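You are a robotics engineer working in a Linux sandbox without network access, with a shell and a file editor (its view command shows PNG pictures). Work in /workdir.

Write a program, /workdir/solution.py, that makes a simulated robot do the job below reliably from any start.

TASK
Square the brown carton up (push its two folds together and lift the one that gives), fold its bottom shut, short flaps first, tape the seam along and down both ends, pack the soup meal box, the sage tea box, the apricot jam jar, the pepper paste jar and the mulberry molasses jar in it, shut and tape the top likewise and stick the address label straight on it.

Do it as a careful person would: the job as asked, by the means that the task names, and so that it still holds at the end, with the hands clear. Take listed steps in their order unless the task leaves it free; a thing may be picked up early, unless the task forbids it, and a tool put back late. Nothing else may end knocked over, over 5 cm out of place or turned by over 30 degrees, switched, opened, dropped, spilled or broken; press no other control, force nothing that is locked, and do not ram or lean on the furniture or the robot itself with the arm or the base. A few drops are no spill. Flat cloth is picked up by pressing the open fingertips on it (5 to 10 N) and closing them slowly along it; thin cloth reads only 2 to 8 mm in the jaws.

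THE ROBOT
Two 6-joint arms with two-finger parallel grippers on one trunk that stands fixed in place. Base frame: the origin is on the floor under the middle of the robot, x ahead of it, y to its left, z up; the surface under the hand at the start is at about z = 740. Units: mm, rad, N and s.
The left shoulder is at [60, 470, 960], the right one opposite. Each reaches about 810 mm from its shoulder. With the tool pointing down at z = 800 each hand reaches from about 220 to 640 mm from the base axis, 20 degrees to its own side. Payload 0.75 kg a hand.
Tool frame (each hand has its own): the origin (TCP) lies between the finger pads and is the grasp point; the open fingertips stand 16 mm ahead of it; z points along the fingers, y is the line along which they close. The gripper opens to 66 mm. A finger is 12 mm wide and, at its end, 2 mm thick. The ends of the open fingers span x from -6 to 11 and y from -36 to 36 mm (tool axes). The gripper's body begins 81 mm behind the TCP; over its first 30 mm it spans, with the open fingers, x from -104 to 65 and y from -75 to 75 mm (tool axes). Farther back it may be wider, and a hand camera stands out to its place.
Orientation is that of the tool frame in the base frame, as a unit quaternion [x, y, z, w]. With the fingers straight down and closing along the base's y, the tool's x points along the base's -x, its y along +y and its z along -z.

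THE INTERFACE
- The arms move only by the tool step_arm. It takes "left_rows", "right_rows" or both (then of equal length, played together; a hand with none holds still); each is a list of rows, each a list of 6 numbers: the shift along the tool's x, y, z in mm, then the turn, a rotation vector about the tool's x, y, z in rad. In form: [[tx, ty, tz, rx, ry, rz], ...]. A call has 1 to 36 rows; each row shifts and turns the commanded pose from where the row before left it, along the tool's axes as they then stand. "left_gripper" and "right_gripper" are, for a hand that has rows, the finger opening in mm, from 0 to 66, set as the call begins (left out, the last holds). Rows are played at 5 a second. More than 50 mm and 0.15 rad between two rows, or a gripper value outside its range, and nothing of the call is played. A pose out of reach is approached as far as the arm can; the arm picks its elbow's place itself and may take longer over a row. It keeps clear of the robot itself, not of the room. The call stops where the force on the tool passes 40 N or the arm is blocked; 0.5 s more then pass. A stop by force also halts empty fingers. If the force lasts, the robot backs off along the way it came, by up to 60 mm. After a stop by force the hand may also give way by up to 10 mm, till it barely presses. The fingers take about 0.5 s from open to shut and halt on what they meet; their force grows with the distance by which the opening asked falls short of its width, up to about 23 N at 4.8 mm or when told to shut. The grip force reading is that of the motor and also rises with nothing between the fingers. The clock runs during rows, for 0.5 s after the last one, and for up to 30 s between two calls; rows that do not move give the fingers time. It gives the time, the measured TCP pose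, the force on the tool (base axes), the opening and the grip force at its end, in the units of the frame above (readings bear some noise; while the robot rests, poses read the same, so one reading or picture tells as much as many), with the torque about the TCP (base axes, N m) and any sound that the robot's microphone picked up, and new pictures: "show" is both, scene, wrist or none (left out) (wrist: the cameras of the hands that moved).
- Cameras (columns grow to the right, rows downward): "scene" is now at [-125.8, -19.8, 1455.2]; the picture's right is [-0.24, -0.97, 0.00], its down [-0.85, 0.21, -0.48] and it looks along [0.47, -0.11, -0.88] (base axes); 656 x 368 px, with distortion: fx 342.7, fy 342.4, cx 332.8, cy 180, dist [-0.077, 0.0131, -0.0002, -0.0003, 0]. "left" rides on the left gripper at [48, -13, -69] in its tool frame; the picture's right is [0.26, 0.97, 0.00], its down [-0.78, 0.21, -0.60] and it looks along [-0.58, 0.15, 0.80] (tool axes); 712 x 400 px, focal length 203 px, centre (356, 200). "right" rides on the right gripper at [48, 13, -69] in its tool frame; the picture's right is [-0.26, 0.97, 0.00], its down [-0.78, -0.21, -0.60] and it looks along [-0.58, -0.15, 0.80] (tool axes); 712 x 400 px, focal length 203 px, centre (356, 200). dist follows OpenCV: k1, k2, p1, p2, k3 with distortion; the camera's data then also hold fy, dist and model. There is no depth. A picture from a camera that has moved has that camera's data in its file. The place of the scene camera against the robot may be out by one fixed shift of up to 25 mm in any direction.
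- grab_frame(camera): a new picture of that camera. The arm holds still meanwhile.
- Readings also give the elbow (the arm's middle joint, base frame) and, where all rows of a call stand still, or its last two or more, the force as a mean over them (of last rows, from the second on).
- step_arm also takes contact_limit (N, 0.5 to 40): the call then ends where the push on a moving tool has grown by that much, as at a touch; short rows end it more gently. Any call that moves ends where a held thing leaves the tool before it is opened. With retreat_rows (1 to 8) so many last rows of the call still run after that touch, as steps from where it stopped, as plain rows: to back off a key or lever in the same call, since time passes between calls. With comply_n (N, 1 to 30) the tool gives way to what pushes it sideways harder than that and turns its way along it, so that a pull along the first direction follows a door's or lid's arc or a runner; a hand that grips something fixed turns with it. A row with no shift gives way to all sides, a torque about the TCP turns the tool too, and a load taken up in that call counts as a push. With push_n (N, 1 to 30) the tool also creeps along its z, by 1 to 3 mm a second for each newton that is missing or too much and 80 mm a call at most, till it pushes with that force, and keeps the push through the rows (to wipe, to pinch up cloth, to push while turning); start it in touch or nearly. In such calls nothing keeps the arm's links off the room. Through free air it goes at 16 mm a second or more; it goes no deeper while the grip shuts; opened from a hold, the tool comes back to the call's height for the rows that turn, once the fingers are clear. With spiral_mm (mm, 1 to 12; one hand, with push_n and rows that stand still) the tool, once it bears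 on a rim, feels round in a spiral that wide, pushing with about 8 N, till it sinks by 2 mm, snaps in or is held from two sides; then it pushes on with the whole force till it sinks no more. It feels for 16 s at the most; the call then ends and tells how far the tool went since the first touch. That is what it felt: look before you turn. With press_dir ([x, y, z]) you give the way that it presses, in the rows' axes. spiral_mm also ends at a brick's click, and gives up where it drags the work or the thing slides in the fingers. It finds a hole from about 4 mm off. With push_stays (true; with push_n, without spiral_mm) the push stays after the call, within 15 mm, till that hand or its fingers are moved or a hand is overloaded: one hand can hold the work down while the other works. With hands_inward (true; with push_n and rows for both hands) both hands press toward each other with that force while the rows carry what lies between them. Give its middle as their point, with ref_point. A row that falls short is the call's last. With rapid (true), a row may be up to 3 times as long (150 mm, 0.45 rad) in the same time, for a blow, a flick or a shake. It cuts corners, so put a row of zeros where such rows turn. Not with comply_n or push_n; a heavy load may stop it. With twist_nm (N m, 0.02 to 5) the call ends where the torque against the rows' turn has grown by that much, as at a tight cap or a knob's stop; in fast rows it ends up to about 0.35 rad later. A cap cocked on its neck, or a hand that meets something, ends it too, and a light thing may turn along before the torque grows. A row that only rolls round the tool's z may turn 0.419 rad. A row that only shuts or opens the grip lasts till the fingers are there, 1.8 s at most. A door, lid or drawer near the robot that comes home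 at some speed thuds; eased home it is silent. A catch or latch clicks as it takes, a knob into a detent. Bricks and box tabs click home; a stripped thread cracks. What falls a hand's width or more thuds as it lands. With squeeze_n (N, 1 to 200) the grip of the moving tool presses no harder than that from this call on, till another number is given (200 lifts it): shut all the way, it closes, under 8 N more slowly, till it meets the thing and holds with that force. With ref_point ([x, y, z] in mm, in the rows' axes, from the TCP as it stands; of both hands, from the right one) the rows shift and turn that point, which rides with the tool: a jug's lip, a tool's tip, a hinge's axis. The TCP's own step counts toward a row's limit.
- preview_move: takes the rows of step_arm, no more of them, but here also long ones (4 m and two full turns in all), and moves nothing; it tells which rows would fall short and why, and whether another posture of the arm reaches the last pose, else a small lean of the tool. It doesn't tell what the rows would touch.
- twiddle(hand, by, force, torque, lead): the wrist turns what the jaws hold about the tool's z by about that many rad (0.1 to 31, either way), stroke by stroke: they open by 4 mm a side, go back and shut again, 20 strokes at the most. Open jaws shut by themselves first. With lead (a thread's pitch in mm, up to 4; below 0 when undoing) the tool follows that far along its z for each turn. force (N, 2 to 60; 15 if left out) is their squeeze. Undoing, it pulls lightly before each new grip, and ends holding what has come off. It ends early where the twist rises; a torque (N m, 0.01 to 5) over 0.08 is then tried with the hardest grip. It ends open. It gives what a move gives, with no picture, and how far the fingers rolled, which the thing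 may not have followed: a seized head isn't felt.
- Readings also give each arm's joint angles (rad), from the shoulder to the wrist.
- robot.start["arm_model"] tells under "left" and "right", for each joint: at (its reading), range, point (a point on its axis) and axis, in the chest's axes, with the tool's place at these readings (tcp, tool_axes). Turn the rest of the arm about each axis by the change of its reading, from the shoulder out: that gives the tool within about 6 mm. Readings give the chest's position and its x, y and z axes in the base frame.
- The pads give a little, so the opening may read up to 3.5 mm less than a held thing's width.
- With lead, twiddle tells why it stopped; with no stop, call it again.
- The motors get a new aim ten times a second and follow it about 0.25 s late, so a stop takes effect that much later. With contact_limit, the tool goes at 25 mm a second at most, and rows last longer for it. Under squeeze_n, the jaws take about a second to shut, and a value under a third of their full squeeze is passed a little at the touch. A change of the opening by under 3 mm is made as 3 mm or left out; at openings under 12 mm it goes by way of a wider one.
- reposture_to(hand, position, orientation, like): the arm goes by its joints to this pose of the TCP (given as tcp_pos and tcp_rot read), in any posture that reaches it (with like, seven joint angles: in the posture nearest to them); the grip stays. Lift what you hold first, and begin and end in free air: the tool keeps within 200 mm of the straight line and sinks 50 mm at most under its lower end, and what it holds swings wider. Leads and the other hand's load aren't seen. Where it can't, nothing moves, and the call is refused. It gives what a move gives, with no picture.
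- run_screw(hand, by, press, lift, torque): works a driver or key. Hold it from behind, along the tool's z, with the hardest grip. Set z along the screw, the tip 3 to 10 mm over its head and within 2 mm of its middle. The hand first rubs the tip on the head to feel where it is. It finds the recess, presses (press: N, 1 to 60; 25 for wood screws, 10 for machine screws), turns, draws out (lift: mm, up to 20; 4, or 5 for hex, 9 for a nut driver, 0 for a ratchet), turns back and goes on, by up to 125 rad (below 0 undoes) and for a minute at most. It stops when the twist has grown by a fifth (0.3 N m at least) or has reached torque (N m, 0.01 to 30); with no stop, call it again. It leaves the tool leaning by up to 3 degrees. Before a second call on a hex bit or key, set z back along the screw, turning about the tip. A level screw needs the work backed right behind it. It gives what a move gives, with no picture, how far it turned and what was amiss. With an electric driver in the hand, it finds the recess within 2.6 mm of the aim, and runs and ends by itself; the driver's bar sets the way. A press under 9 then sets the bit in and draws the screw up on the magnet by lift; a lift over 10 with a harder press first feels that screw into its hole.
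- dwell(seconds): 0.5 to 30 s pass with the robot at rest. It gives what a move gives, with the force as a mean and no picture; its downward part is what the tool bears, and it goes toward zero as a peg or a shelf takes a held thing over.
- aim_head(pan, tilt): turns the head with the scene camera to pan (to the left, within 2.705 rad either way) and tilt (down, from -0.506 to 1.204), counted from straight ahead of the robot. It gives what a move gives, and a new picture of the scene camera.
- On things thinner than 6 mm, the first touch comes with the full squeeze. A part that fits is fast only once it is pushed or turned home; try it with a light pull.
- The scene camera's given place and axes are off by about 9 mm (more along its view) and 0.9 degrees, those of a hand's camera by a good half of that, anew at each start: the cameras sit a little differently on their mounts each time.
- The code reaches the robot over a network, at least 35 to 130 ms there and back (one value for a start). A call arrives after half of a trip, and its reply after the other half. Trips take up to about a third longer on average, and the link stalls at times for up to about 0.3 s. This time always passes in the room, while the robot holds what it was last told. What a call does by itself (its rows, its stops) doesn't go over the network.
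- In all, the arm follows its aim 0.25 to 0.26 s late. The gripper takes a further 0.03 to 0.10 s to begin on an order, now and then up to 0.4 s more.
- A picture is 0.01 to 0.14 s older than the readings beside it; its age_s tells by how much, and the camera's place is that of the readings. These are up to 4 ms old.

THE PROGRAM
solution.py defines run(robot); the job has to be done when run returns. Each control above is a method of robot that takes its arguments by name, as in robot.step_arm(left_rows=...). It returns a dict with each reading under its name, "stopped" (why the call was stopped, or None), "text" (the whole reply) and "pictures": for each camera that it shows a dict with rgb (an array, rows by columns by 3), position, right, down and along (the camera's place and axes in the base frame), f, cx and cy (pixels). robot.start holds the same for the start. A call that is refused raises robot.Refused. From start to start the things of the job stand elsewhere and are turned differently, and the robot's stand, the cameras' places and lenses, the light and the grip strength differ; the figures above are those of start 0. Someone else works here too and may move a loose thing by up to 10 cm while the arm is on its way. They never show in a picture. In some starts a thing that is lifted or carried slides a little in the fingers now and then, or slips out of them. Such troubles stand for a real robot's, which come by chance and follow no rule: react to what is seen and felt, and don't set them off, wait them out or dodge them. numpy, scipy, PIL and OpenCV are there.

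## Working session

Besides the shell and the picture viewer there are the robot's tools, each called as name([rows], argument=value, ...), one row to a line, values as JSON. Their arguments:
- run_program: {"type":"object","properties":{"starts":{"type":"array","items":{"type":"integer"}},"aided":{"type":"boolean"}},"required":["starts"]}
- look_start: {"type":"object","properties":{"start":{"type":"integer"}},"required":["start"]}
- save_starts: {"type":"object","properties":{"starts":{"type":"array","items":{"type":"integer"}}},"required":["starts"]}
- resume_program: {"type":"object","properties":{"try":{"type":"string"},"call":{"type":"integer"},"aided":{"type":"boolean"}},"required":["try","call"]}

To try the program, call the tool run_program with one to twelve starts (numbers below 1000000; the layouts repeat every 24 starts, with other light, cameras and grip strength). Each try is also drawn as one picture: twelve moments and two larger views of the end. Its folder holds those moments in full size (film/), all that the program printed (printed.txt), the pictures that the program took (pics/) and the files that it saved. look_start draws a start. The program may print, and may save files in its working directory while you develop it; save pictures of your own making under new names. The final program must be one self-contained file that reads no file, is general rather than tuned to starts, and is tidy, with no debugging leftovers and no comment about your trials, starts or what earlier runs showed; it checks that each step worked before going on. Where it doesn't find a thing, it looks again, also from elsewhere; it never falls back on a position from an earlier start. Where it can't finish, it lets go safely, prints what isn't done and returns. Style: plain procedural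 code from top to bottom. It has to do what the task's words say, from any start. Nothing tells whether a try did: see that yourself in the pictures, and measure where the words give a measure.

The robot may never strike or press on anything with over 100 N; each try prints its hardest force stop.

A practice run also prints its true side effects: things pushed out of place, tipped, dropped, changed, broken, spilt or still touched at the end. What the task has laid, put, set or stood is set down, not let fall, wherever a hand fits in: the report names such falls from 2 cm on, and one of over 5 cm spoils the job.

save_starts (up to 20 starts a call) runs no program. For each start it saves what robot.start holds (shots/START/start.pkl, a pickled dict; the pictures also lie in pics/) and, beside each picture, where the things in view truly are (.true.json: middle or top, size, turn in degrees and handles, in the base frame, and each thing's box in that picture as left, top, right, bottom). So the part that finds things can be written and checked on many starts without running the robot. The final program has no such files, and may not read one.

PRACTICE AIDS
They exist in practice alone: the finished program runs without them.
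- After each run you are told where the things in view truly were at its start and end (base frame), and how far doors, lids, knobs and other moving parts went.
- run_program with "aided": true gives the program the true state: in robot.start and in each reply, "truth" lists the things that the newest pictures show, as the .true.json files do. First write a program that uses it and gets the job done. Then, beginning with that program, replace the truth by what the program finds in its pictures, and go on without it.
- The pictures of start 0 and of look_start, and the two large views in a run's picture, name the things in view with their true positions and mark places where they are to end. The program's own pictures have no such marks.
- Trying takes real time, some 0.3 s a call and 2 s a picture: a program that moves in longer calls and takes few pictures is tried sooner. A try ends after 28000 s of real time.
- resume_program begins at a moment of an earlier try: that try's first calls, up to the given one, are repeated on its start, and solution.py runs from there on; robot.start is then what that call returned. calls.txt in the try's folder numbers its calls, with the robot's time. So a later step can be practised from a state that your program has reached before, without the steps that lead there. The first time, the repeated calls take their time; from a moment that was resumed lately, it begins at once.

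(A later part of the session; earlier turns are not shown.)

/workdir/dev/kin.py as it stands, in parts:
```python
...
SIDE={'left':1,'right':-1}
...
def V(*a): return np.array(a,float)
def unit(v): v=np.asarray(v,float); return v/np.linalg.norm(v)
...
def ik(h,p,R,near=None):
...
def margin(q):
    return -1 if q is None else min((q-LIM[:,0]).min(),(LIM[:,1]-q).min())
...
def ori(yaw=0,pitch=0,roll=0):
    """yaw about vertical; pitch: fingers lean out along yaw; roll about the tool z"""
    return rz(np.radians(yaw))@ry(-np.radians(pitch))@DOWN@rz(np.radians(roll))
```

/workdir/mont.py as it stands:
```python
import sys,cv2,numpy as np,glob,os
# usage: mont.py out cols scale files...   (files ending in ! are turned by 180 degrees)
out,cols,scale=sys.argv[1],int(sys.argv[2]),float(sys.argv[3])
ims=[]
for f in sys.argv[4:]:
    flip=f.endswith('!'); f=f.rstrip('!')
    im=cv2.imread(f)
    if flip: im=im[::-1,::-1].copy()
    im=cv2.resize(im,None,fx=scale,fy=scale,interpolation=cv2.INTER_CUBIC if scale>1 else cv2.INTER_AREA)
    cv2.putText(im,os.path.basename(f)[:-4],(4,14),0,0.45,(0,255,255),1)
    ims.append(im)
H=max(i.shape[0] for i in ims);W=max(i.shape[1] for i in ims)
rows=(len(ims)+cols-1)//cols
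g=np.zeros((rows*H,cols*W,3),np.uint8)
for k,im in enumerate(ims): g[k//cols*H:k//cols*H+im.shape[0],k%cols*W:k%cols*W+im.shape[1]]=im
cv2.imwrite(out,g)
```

```bash
cd /workdir; cat > dev/mot.py <<'EOF'
from kin import *
import pickle, glob, os, json
class W: robot=None; last=None; n=0; cmd={}; verbose=True; truth={}; memo={}
def meas(h,r=None):
    r=r or W.last
    return V(*r[h+'_tcp_pos']), Rot.from_quat(r[h+'_tcp_rot']).as_matrix()
def joints(h): return np.delete(np.array(W.last[h+'_joint angles']),2)
def force(h): return V(*W.last[h+'_ft_force'])
def note(r):
    W.n+=1
    if 'time_s' in r: W.last=r
    for t in r.get('truth') or []: W.truth[t['name']]=t
    return r
def save():
    os.makedirs('st',exist_ok=True)
    pickle.dump(dict(n=W.n,cmd=W.cmd,truth=W.truth,memo=W.memo,t=W.last['time_s']),open(f'st/{W.n:04d}.pkl','wb'))
def begin(robot):
    W.robot=robot; W.last=robot.start; W.n=-1; note(robot.start)
    W.cmd={h:meas(h) for h in SIDE}
    if robot.start['time_s']>0:
        best=None
        for f in sorted(glob.glob('/workdir/runs/*/st/*.pkl'),reverse=True):
            s=pickle.load(open(f,'rb'))
            if abs(s['t']-robot.start['time_s'])<0.051 and all(np.linalg.norm(s['cmd'][h][0]-meas(h)[0])<60 for h in SIDE): best=s; print('resumed from',f); break
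        if best: W.n=best['n']; W.cmd=best['cmd']; W.truth=best['truth']; W.memo=best['memo']; note(robot.start); W.n-=1
def between(a,b,t):
    return a[0]+(b[0]-a[0])*t, a[1]@Rot.from_rotvec(Rot.from_matrix(a[1].T@b[1]).as_rotvec()*t).as_matrix()
def gap(a,b): return np.linalg.norm(a[0]-b[0]), np.linalg.norm(Rot.from_matrix(a[1].T@b[1]).as_rotvec())
def row(a,b): return [float(x) for x in np.r_[a[1].T@(b[0]-a[0]),Rot.from_matrix(a[1].T@b[1]).as_rotvec()]]
def tsum(r=None):
    out=[]
    for t in (r or W.last).get('truth') or []:
        n=t['name'].replace('brown carton','C')
        if 'moves' in t: out.append(n[2:].replace('bottom flap','B').replace('top flap','T').replace(' ','')+'=%d'%t['now'])
        elif n=='C': out.append('C%s y%d t%d'%([int(x) for x in t['centre']],t['yaw'],t['tilt']))
        elif 'gun' in n: out.append('gun%s y%d t%d'%([int(x) for x in t['centre']],t['yaw'],t['tilt']))
    return ' '.join(sorted(out))
def move(left=None,right=None,step=40,astep=0.13,hold=0,tag='',**kw):
    """left/right: a pose or a list of poses (equal length if both)"""
    ways={h:([w] if isinstance(w,tuple) else list(w)) for h,w in (('left',left),('right',right)) if w is not None}
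    path={h:[W.cmd[h]] for h in ways}
    for k in range(max(len(w) for w in ways.values())):
        ends={h:(V(*w[min(k,len(w)-1)][0]),w[min(k,len(w)-1)][1]) for h,w in ways.items()}
        n=int(max(1,*[np.ceil(max(g[0]/step,g[1]/astep)-1e-6) for g in [gap(path[h][-1],ends[h]) for h in ways]]))
        for h in ways:
            a=path[h][-1]; path[h]+=[between(a,ends[h],(i+1)/n) for i in range(n)]
    for h in ways:
        path[h]+=[path[h][-1]]*hold
        q=joints(h); worst=9
        for P in path[h]:
            q2=ik(h,*P,near=q); worst=min(worst,margin(q2)); q=q if q2 is None else q2
        if worst<0.02: print('   !! reach',h,round(worst,2))
    N=len(next(iter(path.values())))-1
    show=kw.pop('show',None)
    for i in range(0,N,36):
        j=min(N,i+36)
        a={h+'_rows':[row(path[h][k],path[h][k+1]) for k in range(i,j)] for h in ways}
        if show and j==N: a['show']=show
        r=note(W.robot.step_arm(**a,**kw))
        for h in ways: W.cmd[h]=path[h][j]
        odd=[l for l in r['text'].split('\n') if l.split(':')[0].split('_')[0] not in ('left','right','time','chest position','chest axes','head pan, tilt') and 'joints allow' not in l]
        if W.verbose:
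            s=''
            for h in ways:
                p,R=meas(h); s+=' %s %s e%s %s F%s w%.0f'%(h[0],p.round().astype(int),(p-W.cmd[h][0]).round().astype(int),np.degrees(Rot.from_matrix(R@W.cmd[h][1].T).as_rotvec()).round().astype(int),force(h).round().astype(int),r[h+'_gripper_width'])
            print('#%d %s%s'%(W.n,tag,s),*(odd or []),tsum() if r['pictures'] else '')
        if r['stopped'] or 'push_n' in kw or 'comply_n' in kw:
            for h in ways: W.cmd[h]=meas(h)
        save()
        if r['stopped']: break
    return r
def one(h,way,**kw):
    if 'grip' in kw: kw[h+'_gripper']=kw.pop('grip')
    return move(**{h:way},**kw)
def shift(h,d,**kw): return one(h,(W.cmd[h][0]+V(*d),W.cmd[h][1]),**kw)
def grip(h,w,hold=3,**kw): return one(h,W.cmd[h],grip=w,hold=hold,**kw)
def snap(c='scene'):
    r=note(W.robot.grab_frame(camera=c)); save(); print('#%d snap %s'%(W.n,c),tsum(r)); return r['pictures'][c]
def head(pan,tilt):
    r=note(W.robot.aim_head(pan=pan,tilt=tilt)); save(); print('#%d head'%W.n,tsum(r)); return r['pictures']['scene']
def wait(s):
    r=note(W.robot.dwell(seconds=s)); save(); return r
def repose(h,P,like=None):
    a={} if like is None else dict(like=[float(x) for x in np.insert(like,2,0)])
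    r=note(W.robot.reposture_to(hand=h,position=[float(x) for x in P[0]],orientation=[float(x) for x in Rot.from_matrix(P[1]).as_quat()],**a))
    W.cmd[h]=(V(*P[0]),P[1]); save(); print('#%d repose'%W.n,h,meas(h)[0]-P[0],r['stopped'],joints(h).round(2).tolist()); return r
def campose(h,eye,target,up=(0,0,1)):
    """tool pose which puts the hand camera at eye, looking at target, picture upside down"""
    s=-SIDE[h]
    along=unit(V(-0.58,-0.15*s,0.80)); right=unit(V(-0.26*s,0.97,0)); right=unit(right-along*right.dot(along)); C=np.column_stack([right,np.cross(along,right),along])
    a=unit(V(*target)-V(*eye)); d=unit(V(*up)-a*a.dot(up)); Wd=np.column_stack([np.cross(d,a),d,a])
    R=Wd@C.T
    return V(*eye)-R@V(48,13*s,-69),R
EOF
cat > solution.py <<'EOF'
import sys; sys.path.insert(0,'/workdir/dev')
from mot import *
def run(robot):
    begin(robot)
    move(left=(V(300,300,1030),ori(0)),right=(V(400,-300,1000),ori(0)))
    head(-0.3,0.85)
    # sheet
    for e,t in (([560,-230,960],[760,-230,880]),([600,-290,900],[720,-290,790])):
        one('right',campose('right',e,t),show='wrist')
    one('right',(V(450,-500,950),ori(0)))
    # gun nose from above and around
    for e,t,u in (([540,-590,920],[540,-590,770],(1,0,0)),([520,-500,880],[530,-590,770],(0,-1,1)),([540,-470,830],[530,-590,770],(0,-1,1)),([440,-600,960],[440,-600,770],(0,-1,0)),([330,-630,930],[330,-630,770],(0,-1,0))):
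        one('right',campose('right',e,t,u),show='wrist')
    one('right',(V(330,-638,900),ori(25)),show='wrist')
    print(W.truth['red tape gun'])
EOF
```

```text
(no output)
```

run_program(starts=[0], aided=true)

```text
start 0: the program ran to its end; ended at 22 s after 11 calls; force stops 0; side effects: none; picture: runs/004_start0/film.png
truly, at the start (base frame, mm): brown carton middle [395.0, -225.0, 742.0], turned -90.0 degrees; soup meal box middle [424.0, 32.0, 754.0], turned -46.0 degrees; brown carton inside top [350.0, -225.0, 818.0], turned -90.0 degrees; sage tea box middle [385.0, 181.0, 753.0], turned 118.0 degrees; apricot jam jar middle [268.0, 204.0, 770.0], turned 156.0 degrees; pepper paste jar middle [531.0, 94.0, 770.0], turned 77.0 degrees; mulberry molasses jar middle [290.0, 120.0, 770.0], turned -90.0 degrees; address label middle [520.0, -15.0, 815.0], turned -90.0 degrees; brown carton left bottom flap middle [310.0, -190.0, 748.0], turned to 0.0 degrees (shut 90.0, open 0.0); brown carton left wall middle [395.0, -190.0, 748.0], turned to 2.0 degrees (shut 90.0, open 0.0); brown carton front bottom flap middle [306.0, -225.0, 742.0], turned to 0.0 degrees (shut 90.0, open 0.0); brown carton left top flap middle [480.0, -190.0, 748.0], turned to 0.0 degrees (shut 90.0, open 0.0); brown carton front top flap middle [484.0, -225.0, 742.0], turned to 0.0 degrees (shut 90.0, open 0.0); label feeder middle [546.0, -15.0, 777.0], turned -90.0 degrees; brown carton back bottom flap middle [306.0, -375.0, 751.0], turned to 0.0 degrees (shut 90.0, open 0.0); brown carton back wall middle [395.0, -375.0, 751.0], turned to 178.0 degrees (shut 90.0, open 0.0)
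truly, at the end (base frame, mm): brown carton middle [395.0, -225.0, 742.0], turned -90.0 degrees; soup meal box middle [424.0, 32.0, 754.0], turned -46.0 degrees; brown carton inside top [350.0, -225.0, 818.0], turned -90.0 degrees; sage tea box middle [385.0, 181.0, 753.0], turned 118.0 degrees; apricot jam jar middle [268.0, 204.0, 770.0], turned 156.0 degrees; pepper paste jar middle [531.0, 94.0, 770.0], turned 77.0 degrees; mulberry molasses jar middle [290.0, 120.0, 770.0], turned -90.0 degrees; address label middle [520.0, -15.0, 815.0], turned -90.0 degrees; red tape gun middle [401.0, -622.0, 769.0], turned 16.0 degrees; brown carton right bottom flap middle [310.0, -410.0, 744.0], turned to -0.0 degrees (shut 90.0, open 0.0); brown carton back bottom flap middle [306.0, -375.0, 751.0], turned to 0.0 degrees (shut 90.0, open 0.0); brown carton back wall middle [395.0, -375.0, 751.0], turned to 178.0 degrees (shut 90.0, open 0.0); brown carton right top flap middle [480.0, -410.0, 744.0], turned to -0.0 degrees (shut 90.0, open 0.0); brown carton back top flap middle [484.0, -375.0, 751.0], turned to 0.0 degrees (shut 90.0, open 0.0); brown carton front bottom flap middle [306.0, -225.0, 742.0], turned to 0.0 degrees (shut 90.0, open 0.0)
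truly, parts that move: brown carton left bottom flap turns from 90 (shut) to 0 (open) degrees: 0 at the start, 0 to 0 on the way, 0 at the end; brown carton left wall turns from 90 (shut) to 0 (open) degrees: 2 at the start, 2 to 2 on the way, 2 at the end; brown carton front bottom flap turns from 90 (shut) to 0 (open) degrees: 0 at the start, 0 to 0 on the way, 0 at the end; brown carton left top flap turns from 90 (shut) to 0 (open) degrees: 0 at the start, 0 to 0 on the way, 0 at the end; brown carton front top flap turns from 90 (shut) to 0 (open) degrees: 0 at the start, 0 to 0 on the way, 0 at the end; brown carton back bottom flap turns from 90 (shut) to 0 (open) degrees: 0 at the start, 0 to 0 on the way, 0 at the end; brown carton back wall turns from 90 (shut) to 0 (open) degrees: 178 at the start, 178 to 178 on the way, 178 at the end; brown carton back top flap turns from 90 (shut) to 0 (open) degrees: 0 at the start, 0 to 0 on the way, 0 at the end
#1  l [ 301  298 1031] e[ 1 -2  1] [0 0 0] F[ 4 -3  3] w66 r [ 401 -300  995] e[ 1  0 -5] [0 1 0] F[5 3 1] w66 
#2 head C[395, -225, 742] y-90 t0 backB=0 backT=0 backwall=178 frontB=0 frontT=0 leftB=0 leftT=0 leftwall=2
#3  r [ 634 -229  922] e[-4  2 -5] [1 1 0] F[-9 -4 -1] w66 C[395, -225, 742] y-90 t0 backT=0 backwall=178 frontT=0 leftB=0 leftT=0 leftwall=2
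#4  r [ 662 -288  839] e[ 0  3 -2] [1 1 0] F[-14  -5   1] w66 C[395, -225, 742] y-90 t0 backT=0 backwall=178 frontB=0 frontT=0 leftT=0 leftwall=2
#5  r [ 454 -498  940] e[  4   2 -10] [1 1 0] F[ 6  0 -1] w66 
   !! reach right -1
#6  r [ 534 -580  832] e[-5 11 -3] [ 1 -1  0] F[-11   3   1] w66 right hand out of reach, approached as far as the arm can: row 6 (row 6: joint 2, 5 at its end (1 is at the shoulder); short by 6.0 mm and 0.017 rad) C[395, -225, 742] y-90 t0 backB=0 backT=0 backwall=178 frontT=0 gun[414, -606, 769] y10 t0 rightT=0 rightwall=2
   !! reach right -1
#7  r [ 523 -552  812] e[-3  1 -2] [ 1  0 -1] F[ 6 -3  1] w66 C[395, -225, 742] y-90 t0 backB=0 backT=0 backwall=178 frontT=0 gun[414, -603, 770] y12 t3 leftT=0 leftwall=2
#8  r [ 533 -536  802] e[ 0  9 11] [ 1 -1  0] F[-6  2 12] w66 C[395, -225, 742] y-90 t0 backB=0 backT=0 backwall=178 frontT=0 gun[419, -596, 783] y12 t14 leftT=0 leftwall=2
#9  r [ 433 -590  872] e[-6  9 -3] [ 1 -1 -1] F[-6  4  2] w66 C[395, -225, 742] y-90 t0 backB=0 backT=0 backwall=178 frontT=0 gun[401, -622, 769] y16 t0 rightB=0 rightT=0 rightwall=2
#10  r [ 325 -621  838] e[-5  8 -7] [ 2 -1 -1] F[ 4 -4 -3] w66 C[395, -225, 742] y-90 t0 backB=0 backT=0 backwall=178 frontB=0 gun[401, -622, 769] y16 t0 rightB=0 rightT=0 rightwall=2
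#11  r [ 324 -631  892] e[-6  7 -8] [ 2 -1 -1] F[ 4 -3 -1] w66 C[395, -225, 742] y-90 t0 backB=0 backT=0 backwall=178 frontB=0 gun[401, -622, 769] y16 t0 rightB=0 rightT=0
{'name': 'red tape gun', 'centre': [401.0, -622.0, 769.0], 'size': [307.0, 125.0, 58.0], 'yaw': 16.0, 'tilt': 0, 'foot_top_z': [740.0, 798.0], 'handles': [[316.0, -665.0, 769.0]]}
```

```bash
cd /workdir; P=runs/004_start0/pics; ls $P | grep png | tr '\n' ' '; python3 mont.py tmp/b.png 2 1.4 $(ls $P/*right.png | tail -n 8 | sed 's/$/!/')
```

```text
000_left.png 000_right.png 000_scene.png 002_scene.png 003_right.png 004_right.png 007_right.png 008_right.png 009_right.png 011_right.png 012_right.png 013_right.png 
```

View /workdir/tmp/b.png

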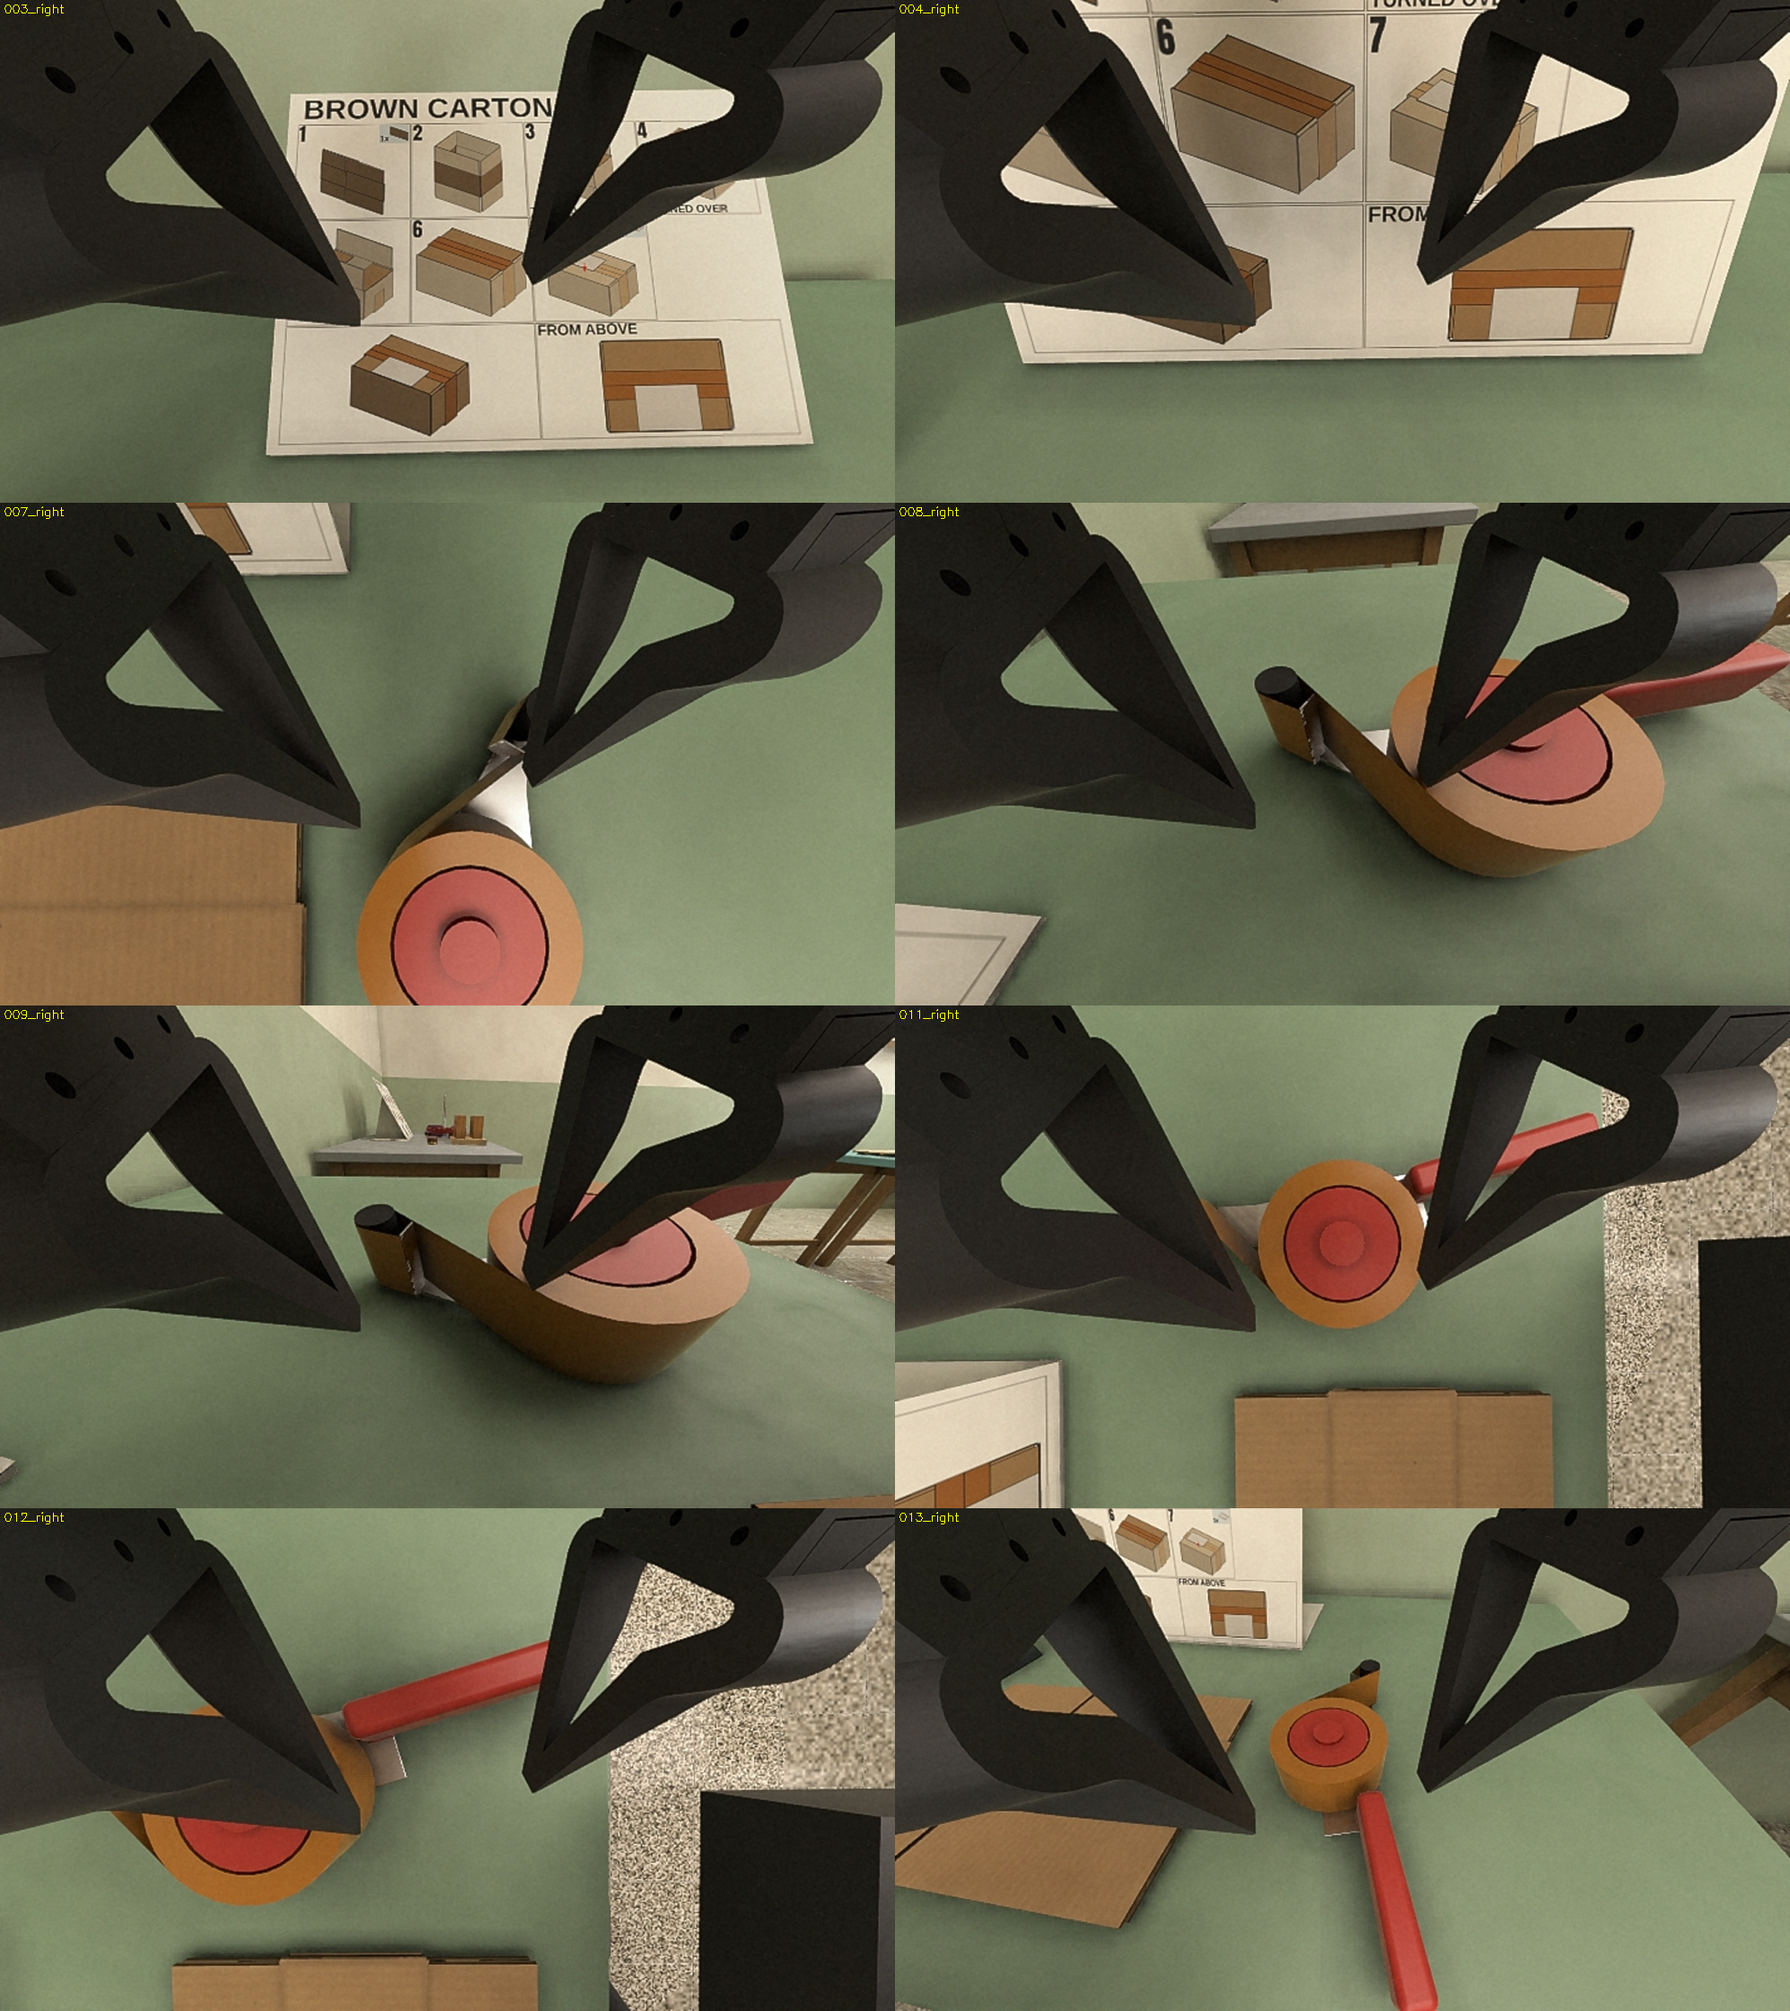

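```bash
cd /workdir; cat > dev/vis.py <<'EOF'
import numpy as np, cv2, json
from kin import *
def load(f):
    c=json.load(open(f[:-4]+'.json')); c={k:(np.array(v,float) if isinstance(v,list) else v) for k,v in c.items()}
    c['rgb']=cv2.imread(f)[:,:,::-1].copy(); return c
def axes(c): return np.column_stack([c['right'],c['down'],c['along']])
def proj(c,P):
    Q=(np.asarray(P,float)-c['position'])@axes(c); x=Q[...,0]/Q[...,2]; y=Q[...,1]/Q[...,2]
    if 'dist' in c:
        k1,k2,p1,p2,k3=c['dist'][:5]; r=x*x+y*y; g=1+r*(k1+r*(k2+r*k3))
        x,y=x*g+2*p1*x*y+p2*(r+2*x*x), y*g+p1*(r+2*y*y)+2*p2*x*y
    return np.stack([c['f']*x+c['cx'],c.get('fy',c['f'])*y+c['cy']],-1)
def ray(c,uv):
    uv=np.asarray(uv,float); x0=(uv[...,0]-c['cx'])/c['f']; y0=(uv[...,1]-c['cy'])/c.get('fy',c['f']); x,y=x0,y0
    if 'dist' in c:
        k1,k2,p1,p2,k3=c['dist'][:5]
        for _ in range(12):
            r=x*x+y*y; g=1+r*(k1+r*(k2+r*k3))
            x,y=(x0-2*p1*x*y-p2*(r+2*x*x))/g,(y0-p1*(r+2*y*y)-2*p2*x*y)/g
    return np.stack([x,y,np.ones_like(x)],-1)@axes(c).T
def onz(c,uv,z):
    d=ray(c,uv); return c['position']+d*((z-c['position'][2])/d[...,2])[...,None]
def rect(c,o,ex,ey,xr,yr,res=0.5,grid=20):
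    X,Y=np.meshgrid(np.arange(xr[0],xr[1],res),np.arange(yr[1],yr[0],-res))
    uv=proj(c,V(*o)+X[...,None]*V(*ex)+Y[...,None]*V(*ey)).astype(np.float32)
    im=cv2.remap(c['rgb'],uv[...,0]-0.5,uv[...,1]-0.5,cv2.INTER_CUBIC)[:,:,::-1].copy()
    if grid:
        for x in range(int(np.ceil(xr[0]/grid))*grid,int(xr[1]),grid):
            for y in range(int(np.ceil(yr[0]/grid))*grid,int(yr[1]),grid):
                cv2.circle(im,(int((x-xr[0])/res),int((yr[1]-y)/res)),1,(255,255,0),-1)
            if x%(2*grid)==0: cv2.putText(im,str(x),(int((x-xr[0])/res)-8,12),0,0.35,(255,255,0),1)
        for y in range(int(np.ceil(yr[0]/grid))*grid,int(yr[1]),grid): cv2.putText(im,str(y),(0,int((yr[1]-y)/res)+4),0,0.35,(255,255,0),1)
    return im
EOF
python3 -c "
import sys; sys.path.insert(0,'dev')
from vis import *
a=np.radians(10); ex=(np.cos(a),np.sin(a),0); ey=(-np.sin(a),np.cos(a),0)
i1=rect(load('runs/003_start0/pics/009_right.png'),(414,-606,793),ex,ey,(-180,180),(-80,90),0.3)
i2=rect(load('runs/003_start0/pics/007_right.png'),(414,-606,793),ex,ey,(-180,180),(-80,90),0.3)
cv2.imwrite('tmp/a.png',np.vstack([i1,i2]))
im=cv2.imread('runs/004_start0/pics/008_right.png')[::-1,::-1]; c1=cv2.resize(im[110:250,280:460],None,fx=4,fy=4,interpolation=cv2.INTER_CUBIC)
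im=cv2.imread('runs/003_start0/pics/009_right.png')[::-1,::-1]; c2=cv2.resize(im[100:205,320:425],None,fx=16/3,fy=16/3,interpolation=cv2.INTER_CUBIC)
cv2.imwrite('tmp/b.png',np.hstack([c1,c2]))
"

```

```text
(no output)
```

View /workdir/tmp/a.png

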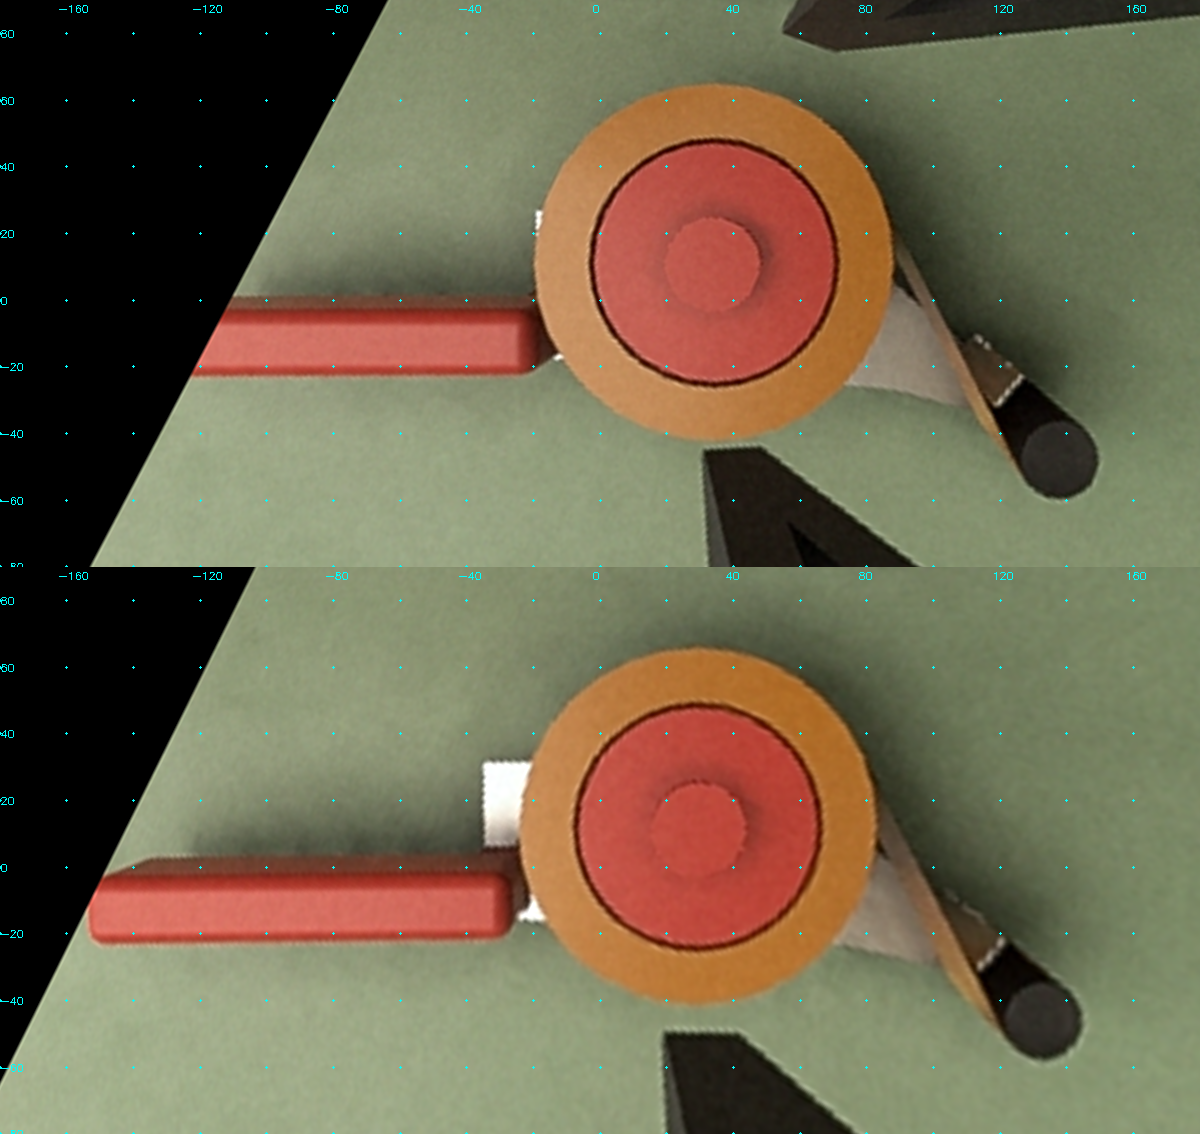

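View /workdir/tmp/b.png

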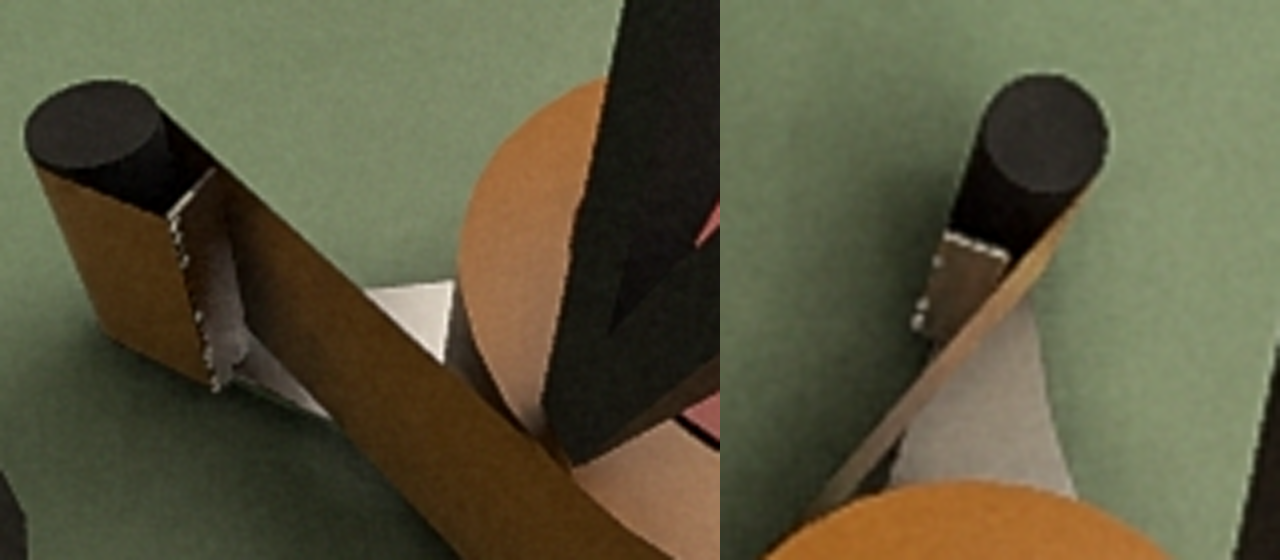

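```bash
cd /workdir; cat >> dev/mot.py <<'EOF'
def tip(p,R,t=(0,0,16)): return (V(*p)-R@V(*t),R)
EOF
cat > solution.py <<'EOF'
import sys; sys.path.insert(0,'/workdir/dev')
from mot import *
def run(robot):
    begin(robot)
    RL=ori(-90,40); RR=ori(90,0)
    move(left=tip([395,-95,850],RL),right=tip([395,-510,850],RR))
    head(-0.4,0.9)
    move(left=tip([395,-95,775],RL),right=tip([395,-510,775],RR),show='both')
    shift('left',[0,0,-50],contact_limit=4,step=3)
    shift('right',[0,0,-50],contact_limit=4,step=3)
    move(left=(W.cmd['left'][0]+V(0,-8,1),RL),right=(W.cmd['right'][0]+V(0,0,2),RR),show='both')
    for i in range(4):
        shift('right',[0,8,0],step=3,show='scene')
    p0=W.cmd['right'][0]
    for a in (10,20,35,50,70,90):
        t=np.radians(a)
        one('right',(p0+V(0,150*(1-np.cos(t)),150*np.sin(t)),RR),step=8,show='scene')
EOF
```

```text
(no output)
```

run_program(starts=[0], aided=true)

```text
start 0: the program ran to its end; ended at 27 s after 16 calls; force stops 0; side effects: none; picture: runs/005_start0/film.png
truly, at the start (base frame, mm): brown carton middle [395.0, -225.0, 742.0], turned -90.0 degrees; soup meal box middle [424.0, 32.0, 754.0], turned -46.0 degrees; brown carton inside top [350.0, -225.0, 818.0], turned -90.0 degrees; sage tea box middle [385.0, 181.0, 753.0], turned 118.0 degrees; apricot jam jar middle [268.0, 204.0, 770.0], turned 156.0 degrees; pepper paste jar middle [531.0, 94.0, 770.0], turned 77.0 degrees; mulberry molasses jar middle [290.0, 120.0, 770.0], turned -90.0 degrees; address label middle [520.0, -15.0, 815.0], turned -90.0 degrees; brown carton left bottom flap middle [310.0, -190.0, 748.0], turned to 0.0 degrees (shut 90.0, open 0.0); brown carton left wall middle [395.0,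 -190.0, 748.0], turned to 2.0 degrees (shut 90.0, open 0.0); brown carton front bottom flap middle [306.0, -225.0, 742.0], turned to 0.0 degrees (shut 90.0, open 0.0); brown carton left top flap middle [480.0, -190.0, 748.0], turned to 0.0 degrees (shut 90.0, open 0.0); brown carton front top flap middle [484.0, -225.0, 742.0], turned to 0.0 degrees (shut 90.0, open 0.0); label feeder middle [546.0, -15.0, 777.0], turned -90.0 degrees; brown carton back bottom flap middle [306.0, -375.0, 751.0], turned to 0.0 degrees (shut 90.0, open 0.0); brown carton back wall middle [395.0, -375.0, 751.0], turned to 178.0 degrees (shut 90.0, open 0.0)
truly, at the end (base frame, mm): brown carton middle [398.0, -209.0, 742.0], turned -91.0 degrees; soup meal box middle [424.0, 32.0, 754.0], turned -46.0 degrees; brown carton inside top [354.0, -208.0, 818.0], turned -91.0 degrees; sage tea box middle [385.0, 181.0, 753.0], turned 118.0 degrees; apricot jam jar middle [268.0, 204.0, 770.0], turned 156.0 degrees; pepper paste jar middle [531.0, 94.0, 770.0], turned 77.0 degrees; mulberry molasses jar middle [290.0, 120.0, 770.0], turned -90.0 degrees; address label middle [520.0, -15.0, 815.0], turned -90.0 degrees; brown carton left wall middle [399.0, -174.0, 748.0], turned to 2.0 degrees (shut 90.0, open 0.0); brown carton left bottom flap middle [314.0, -172.0, 748.0], turned to 0.0 degrees (shut 90.0, open 0.0); brown carton left top flap middle [484.0, -176.0, 748.0], turned to 0.0 degrees (shut 90.0, open 0.0); brown carton front bottom flap middle [309.0, -207.0, 742.0], turned to 0.0 degrees (shut 90.0, open 0.0); brown carton front top flap middle [487.0, -211.0, 742.0], turned to 0.0 degrees (shut 90.0, open 0.0); brown carton back wall middle [395.0, -359.0, 751.0], turned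 to 178.0 degrees (shut 90.0, open 0.0); label feeder middle [546.0, -15.0, 777.0], turned -90.0 degrees; brown carton back bottom flap middle [307.0, -357.0, 751.0], turned to 0.0 degrees (shut 90.0, open 0.0)
truly, parts that move: brown carton left bottom flap turns from 90 (shut) to 0 (open) degrees: 0 at the start, 0 to 0 on the way, 0 at the end; brown carton left wall turns from 90 (shut) to 0 (open) degrees: 2 at the start, 2 to 2 on the way, 2 at the end; brown carton front bottom flap turns from 90 (shut) to 0 (open) degrees: 0 at the start, 0 to 0 on the way, 0 at the end; brown carton left top flap turns from 90 (shut) to 0 (open) degrees: 0 at the start, 0 to 0 on the way, 0 at the end; brown carton front top flap turns from 90 (shut) to 0 (open) degrees: 0 at the start, 0 to 0 on the way, 0 at the end; brown carton back bottom flap turns from 90 (shut) to 0 (open) degrees: 0 at the start, 0 to 0 on the way, 0 at the end; brown carton back wall turns from 90 (shut) to 0 (open) degrees: 178 at the start, 178 to 178 on the way, 178 at the end; brown carton right wall turns from 90 (shut) to 0 (open) degrees: 2 at the start, 2 to 2 on the way, 2 at the end
t0 backT=0 backwall=178 gun[414, -606, 769] y10 t0 leftB=0 leftT=0 leftwall=2 rightB=0 rightwall=2
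#4  l [393 -85 775] e[-2  0 37] [1 0 0] F[-2  2 -1] w66 stopped in row 6 (left hand): the force on the tool changed by as much as was asked; the commanded pose now lies on the row's line, as far along as the tool got 
#5  r [ 400 -506  757] e[ 6  4 16] [1 0 0] F[0 0 1] w66 stopped in row 15 (right hand): the force on the tool changed by as much as was asked; the commanded pose now lies on the row's line, as far along as the tool got 
#6  l [397 -89 780] e[4 4 4] [0 0 0] F[-6  9  2] w66 r [ 398 -506  756] e[-2  0 -2] [0 0 0] F[ 0 -2 -2] w66 C[395, -225, 742] y-90 t0 backT=0 backwall=178 frontB=0 gun[414, -606, 769] y10 t0 leftB=0 leftT=0 leftwall=2 rightwall=2
#7  r [ 399 -498  757] e[-2  0 -2] [0 0 0] F[ 2 -1 -2] w66 C[395, -225, 742] y-90 t0 backB=0 backT=0 backwall=178 gun[414, -606, 769] y10 t0 leftB=0 leftT=0 leftwall=2 rightwall=2
#8  r [ 399 -491  757] e[-1 -1 -2] [0 0 0] F[ 4  0 -3] w66 C[395, -225, 742] y-90 t0 backB=0 backT=0 backwall=178 gun[414, -606, 769] y10 t0 leftB=0 leftT=0 leftwall=2 rightwall=2
#9  r [ 398 -484  756] e[-2 -2 -3] [0 0 0] F[ 5 -2 -3] w66 C[398, -218, 742] y-91 t0 backB=0 backT=0 backwall=178 gun[414, -606, 769] y10 t0 leftB=0 leftT=0 leftwall=2 rightwall=2
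#10  r [ 398 -476  756] e[-2 -2 -3] [0 0 0] F[ 3 -1 -2] w66 C[398, -210, 742] y-91 t0 backT=0 backwall=178 frontB=0 gun[414, -606, 769] y10 t0 leftB=0 leftT=0 leftwall=2 rightwall=2
#11  r [ 397 -473  780] e[-4 -1 -5] [0 1 0] F[ 4  0 -3] w66 C[398, -209, 742] y-91 t0 backT=0 backwall=178 frontB=0 gun[414, -606, 769] y10 t0 leftB=0 leftT=0 leftwall=2 rightwall=2
#12  r [ 394 -466  802] e[-7 -1 -8] [0 1 0] F[ 0 -1 -4] w66 C[398, -209, 742] y-91 t0 backB=0 backwall=178 frontB=0 gun[414, -606, 769] y10 t0 leftB=0 leftT=0 leftwall=2 rightwall=2
#13  r [ 394 -447  837] e[-7  0 -7] [0 1 0] F[ 0 -1 -4] w66 C[398, -209, 742] y-91 t0 backB=0 backT=0 backwall=178 frontB=0 leftB=0 leftT=0 leftwall=2 rightwall=2
#14  r [ 394 -421  868] e[-7 -1 -6] [0 1 0] F[-1  0 -3] w66 C[398, -209, 742] y-91 t0 backB=0 backwall=178 frontB=0 frontT=0 leftB=0 leftT=0 leftwall=2 rightwall=2
#15  r [ 395 -379  891] e[-6 -4 -9] [0 1 0] F[-1 -1 -3] w66 C[398, -209, 742] y-91 t0 backB=0 backwall=178 frontB=0 frontT=0 leftB=0 leftT=0 leftwall=2 rightwall=2
#16  r [ 396 -327  907] e[-4 -3 -2] [0 0 0] F[-5 -3 -1] w66 C[398, -209, 742] y-91 t0 backwall=178 frontB=0 frontT=0 leftB=0 leftT=0 leftwall=2 rightwall=2
```

```bash
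cd /workdir; python3 - <<'EOF'
s=open('dev/mot.py').read()
s=s.replace("""        if r['stopped'] or 'push_n' in kw or 'comply_n' in kw:
            for h in ways: W.cmd[h]=meas(h)
""","""        if r['stopped'] and "on the row's line" in r['text']:
            k=i+int(re.search(r'in row (\\d+)',r['text']).group(1))
            for h in ways:
                a,b=path[h][k-1],path[h][k]; d=b[0]-a[0]
                t=(meas(h)[0]-a[0]).dot(d)/d.dot(d) if d.dot(d)>1e-6 else 1
                W.cmd[h]=(a[0]+d*t,between(a,b,np.clip(t,0,1))[1])
        elif r['stopped'] or 'push_n' in kw or 'comply_n' in kw:
            for h in ways: W.cmd[h]=meas(h)
""").replace("import pickle,","import re, pickle,")
s=s.replace("print('#%d %s%s'%(W.n,tag,s),*(odd or []),","print('#%d %s%s'%(W.n,tag,s),*[o.replace('the force on the tool changed by as much as was asked; the commanded pose now lies on the row','').replace(\"'s line, as far along as the tool got\",'touch') for o in odd],")
s=s.replace("""    return ' '.join(sorted(out))""","""    return ' '.join(sorted(o for o in out if not o.endswith('=0') and not (o.startswith('gun') and W.nogun)))""").replace("class W:","class W:\n    nogun=True;").replace("nogun=True; robot","nogun=True; robot")
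open('dev/mot.py','w').write(s)
EOF
cat > solution.py <<'EOF'
import sys; sys.path.insert(0,'/workdir/dev')
from mot import *
def run(robot):
    begin(robot)
    RL=ori(-90,40); RR=ori(90,0)
    move(left=tip([395,-95,850],RL),right=tip([395,-510,850],RR))
    head(-0.4,0.9)
    move(left=tip([395,-98,765],RL),right=tip([395,-505,765],RR))
    for i in range(5):
        move(left=(W.cmd['left'][0]+V(0,0,-6),RL),right=(W.cmd['right'][0]+V(0,0,-6),RR),step=3)
    move(left=(W.cmd['left'][0]+V(0,-8,0),RL),right=(W.cmd['right'][0]+V(0,0,7),RR),show='both')
    for i in range(6):
        shift('right',[0,8,0],step=3,show='scene')
    p0=W.cmd['right'][0]
    for a in (10,20,35,50,70,90):
        t=np.radians(a)
        one('right',(p0+V(0,150*(1-np.cos(t)),150*np.sin(t)),RR),step=8,show='scene')
EOF
```

```text
(no output)
```

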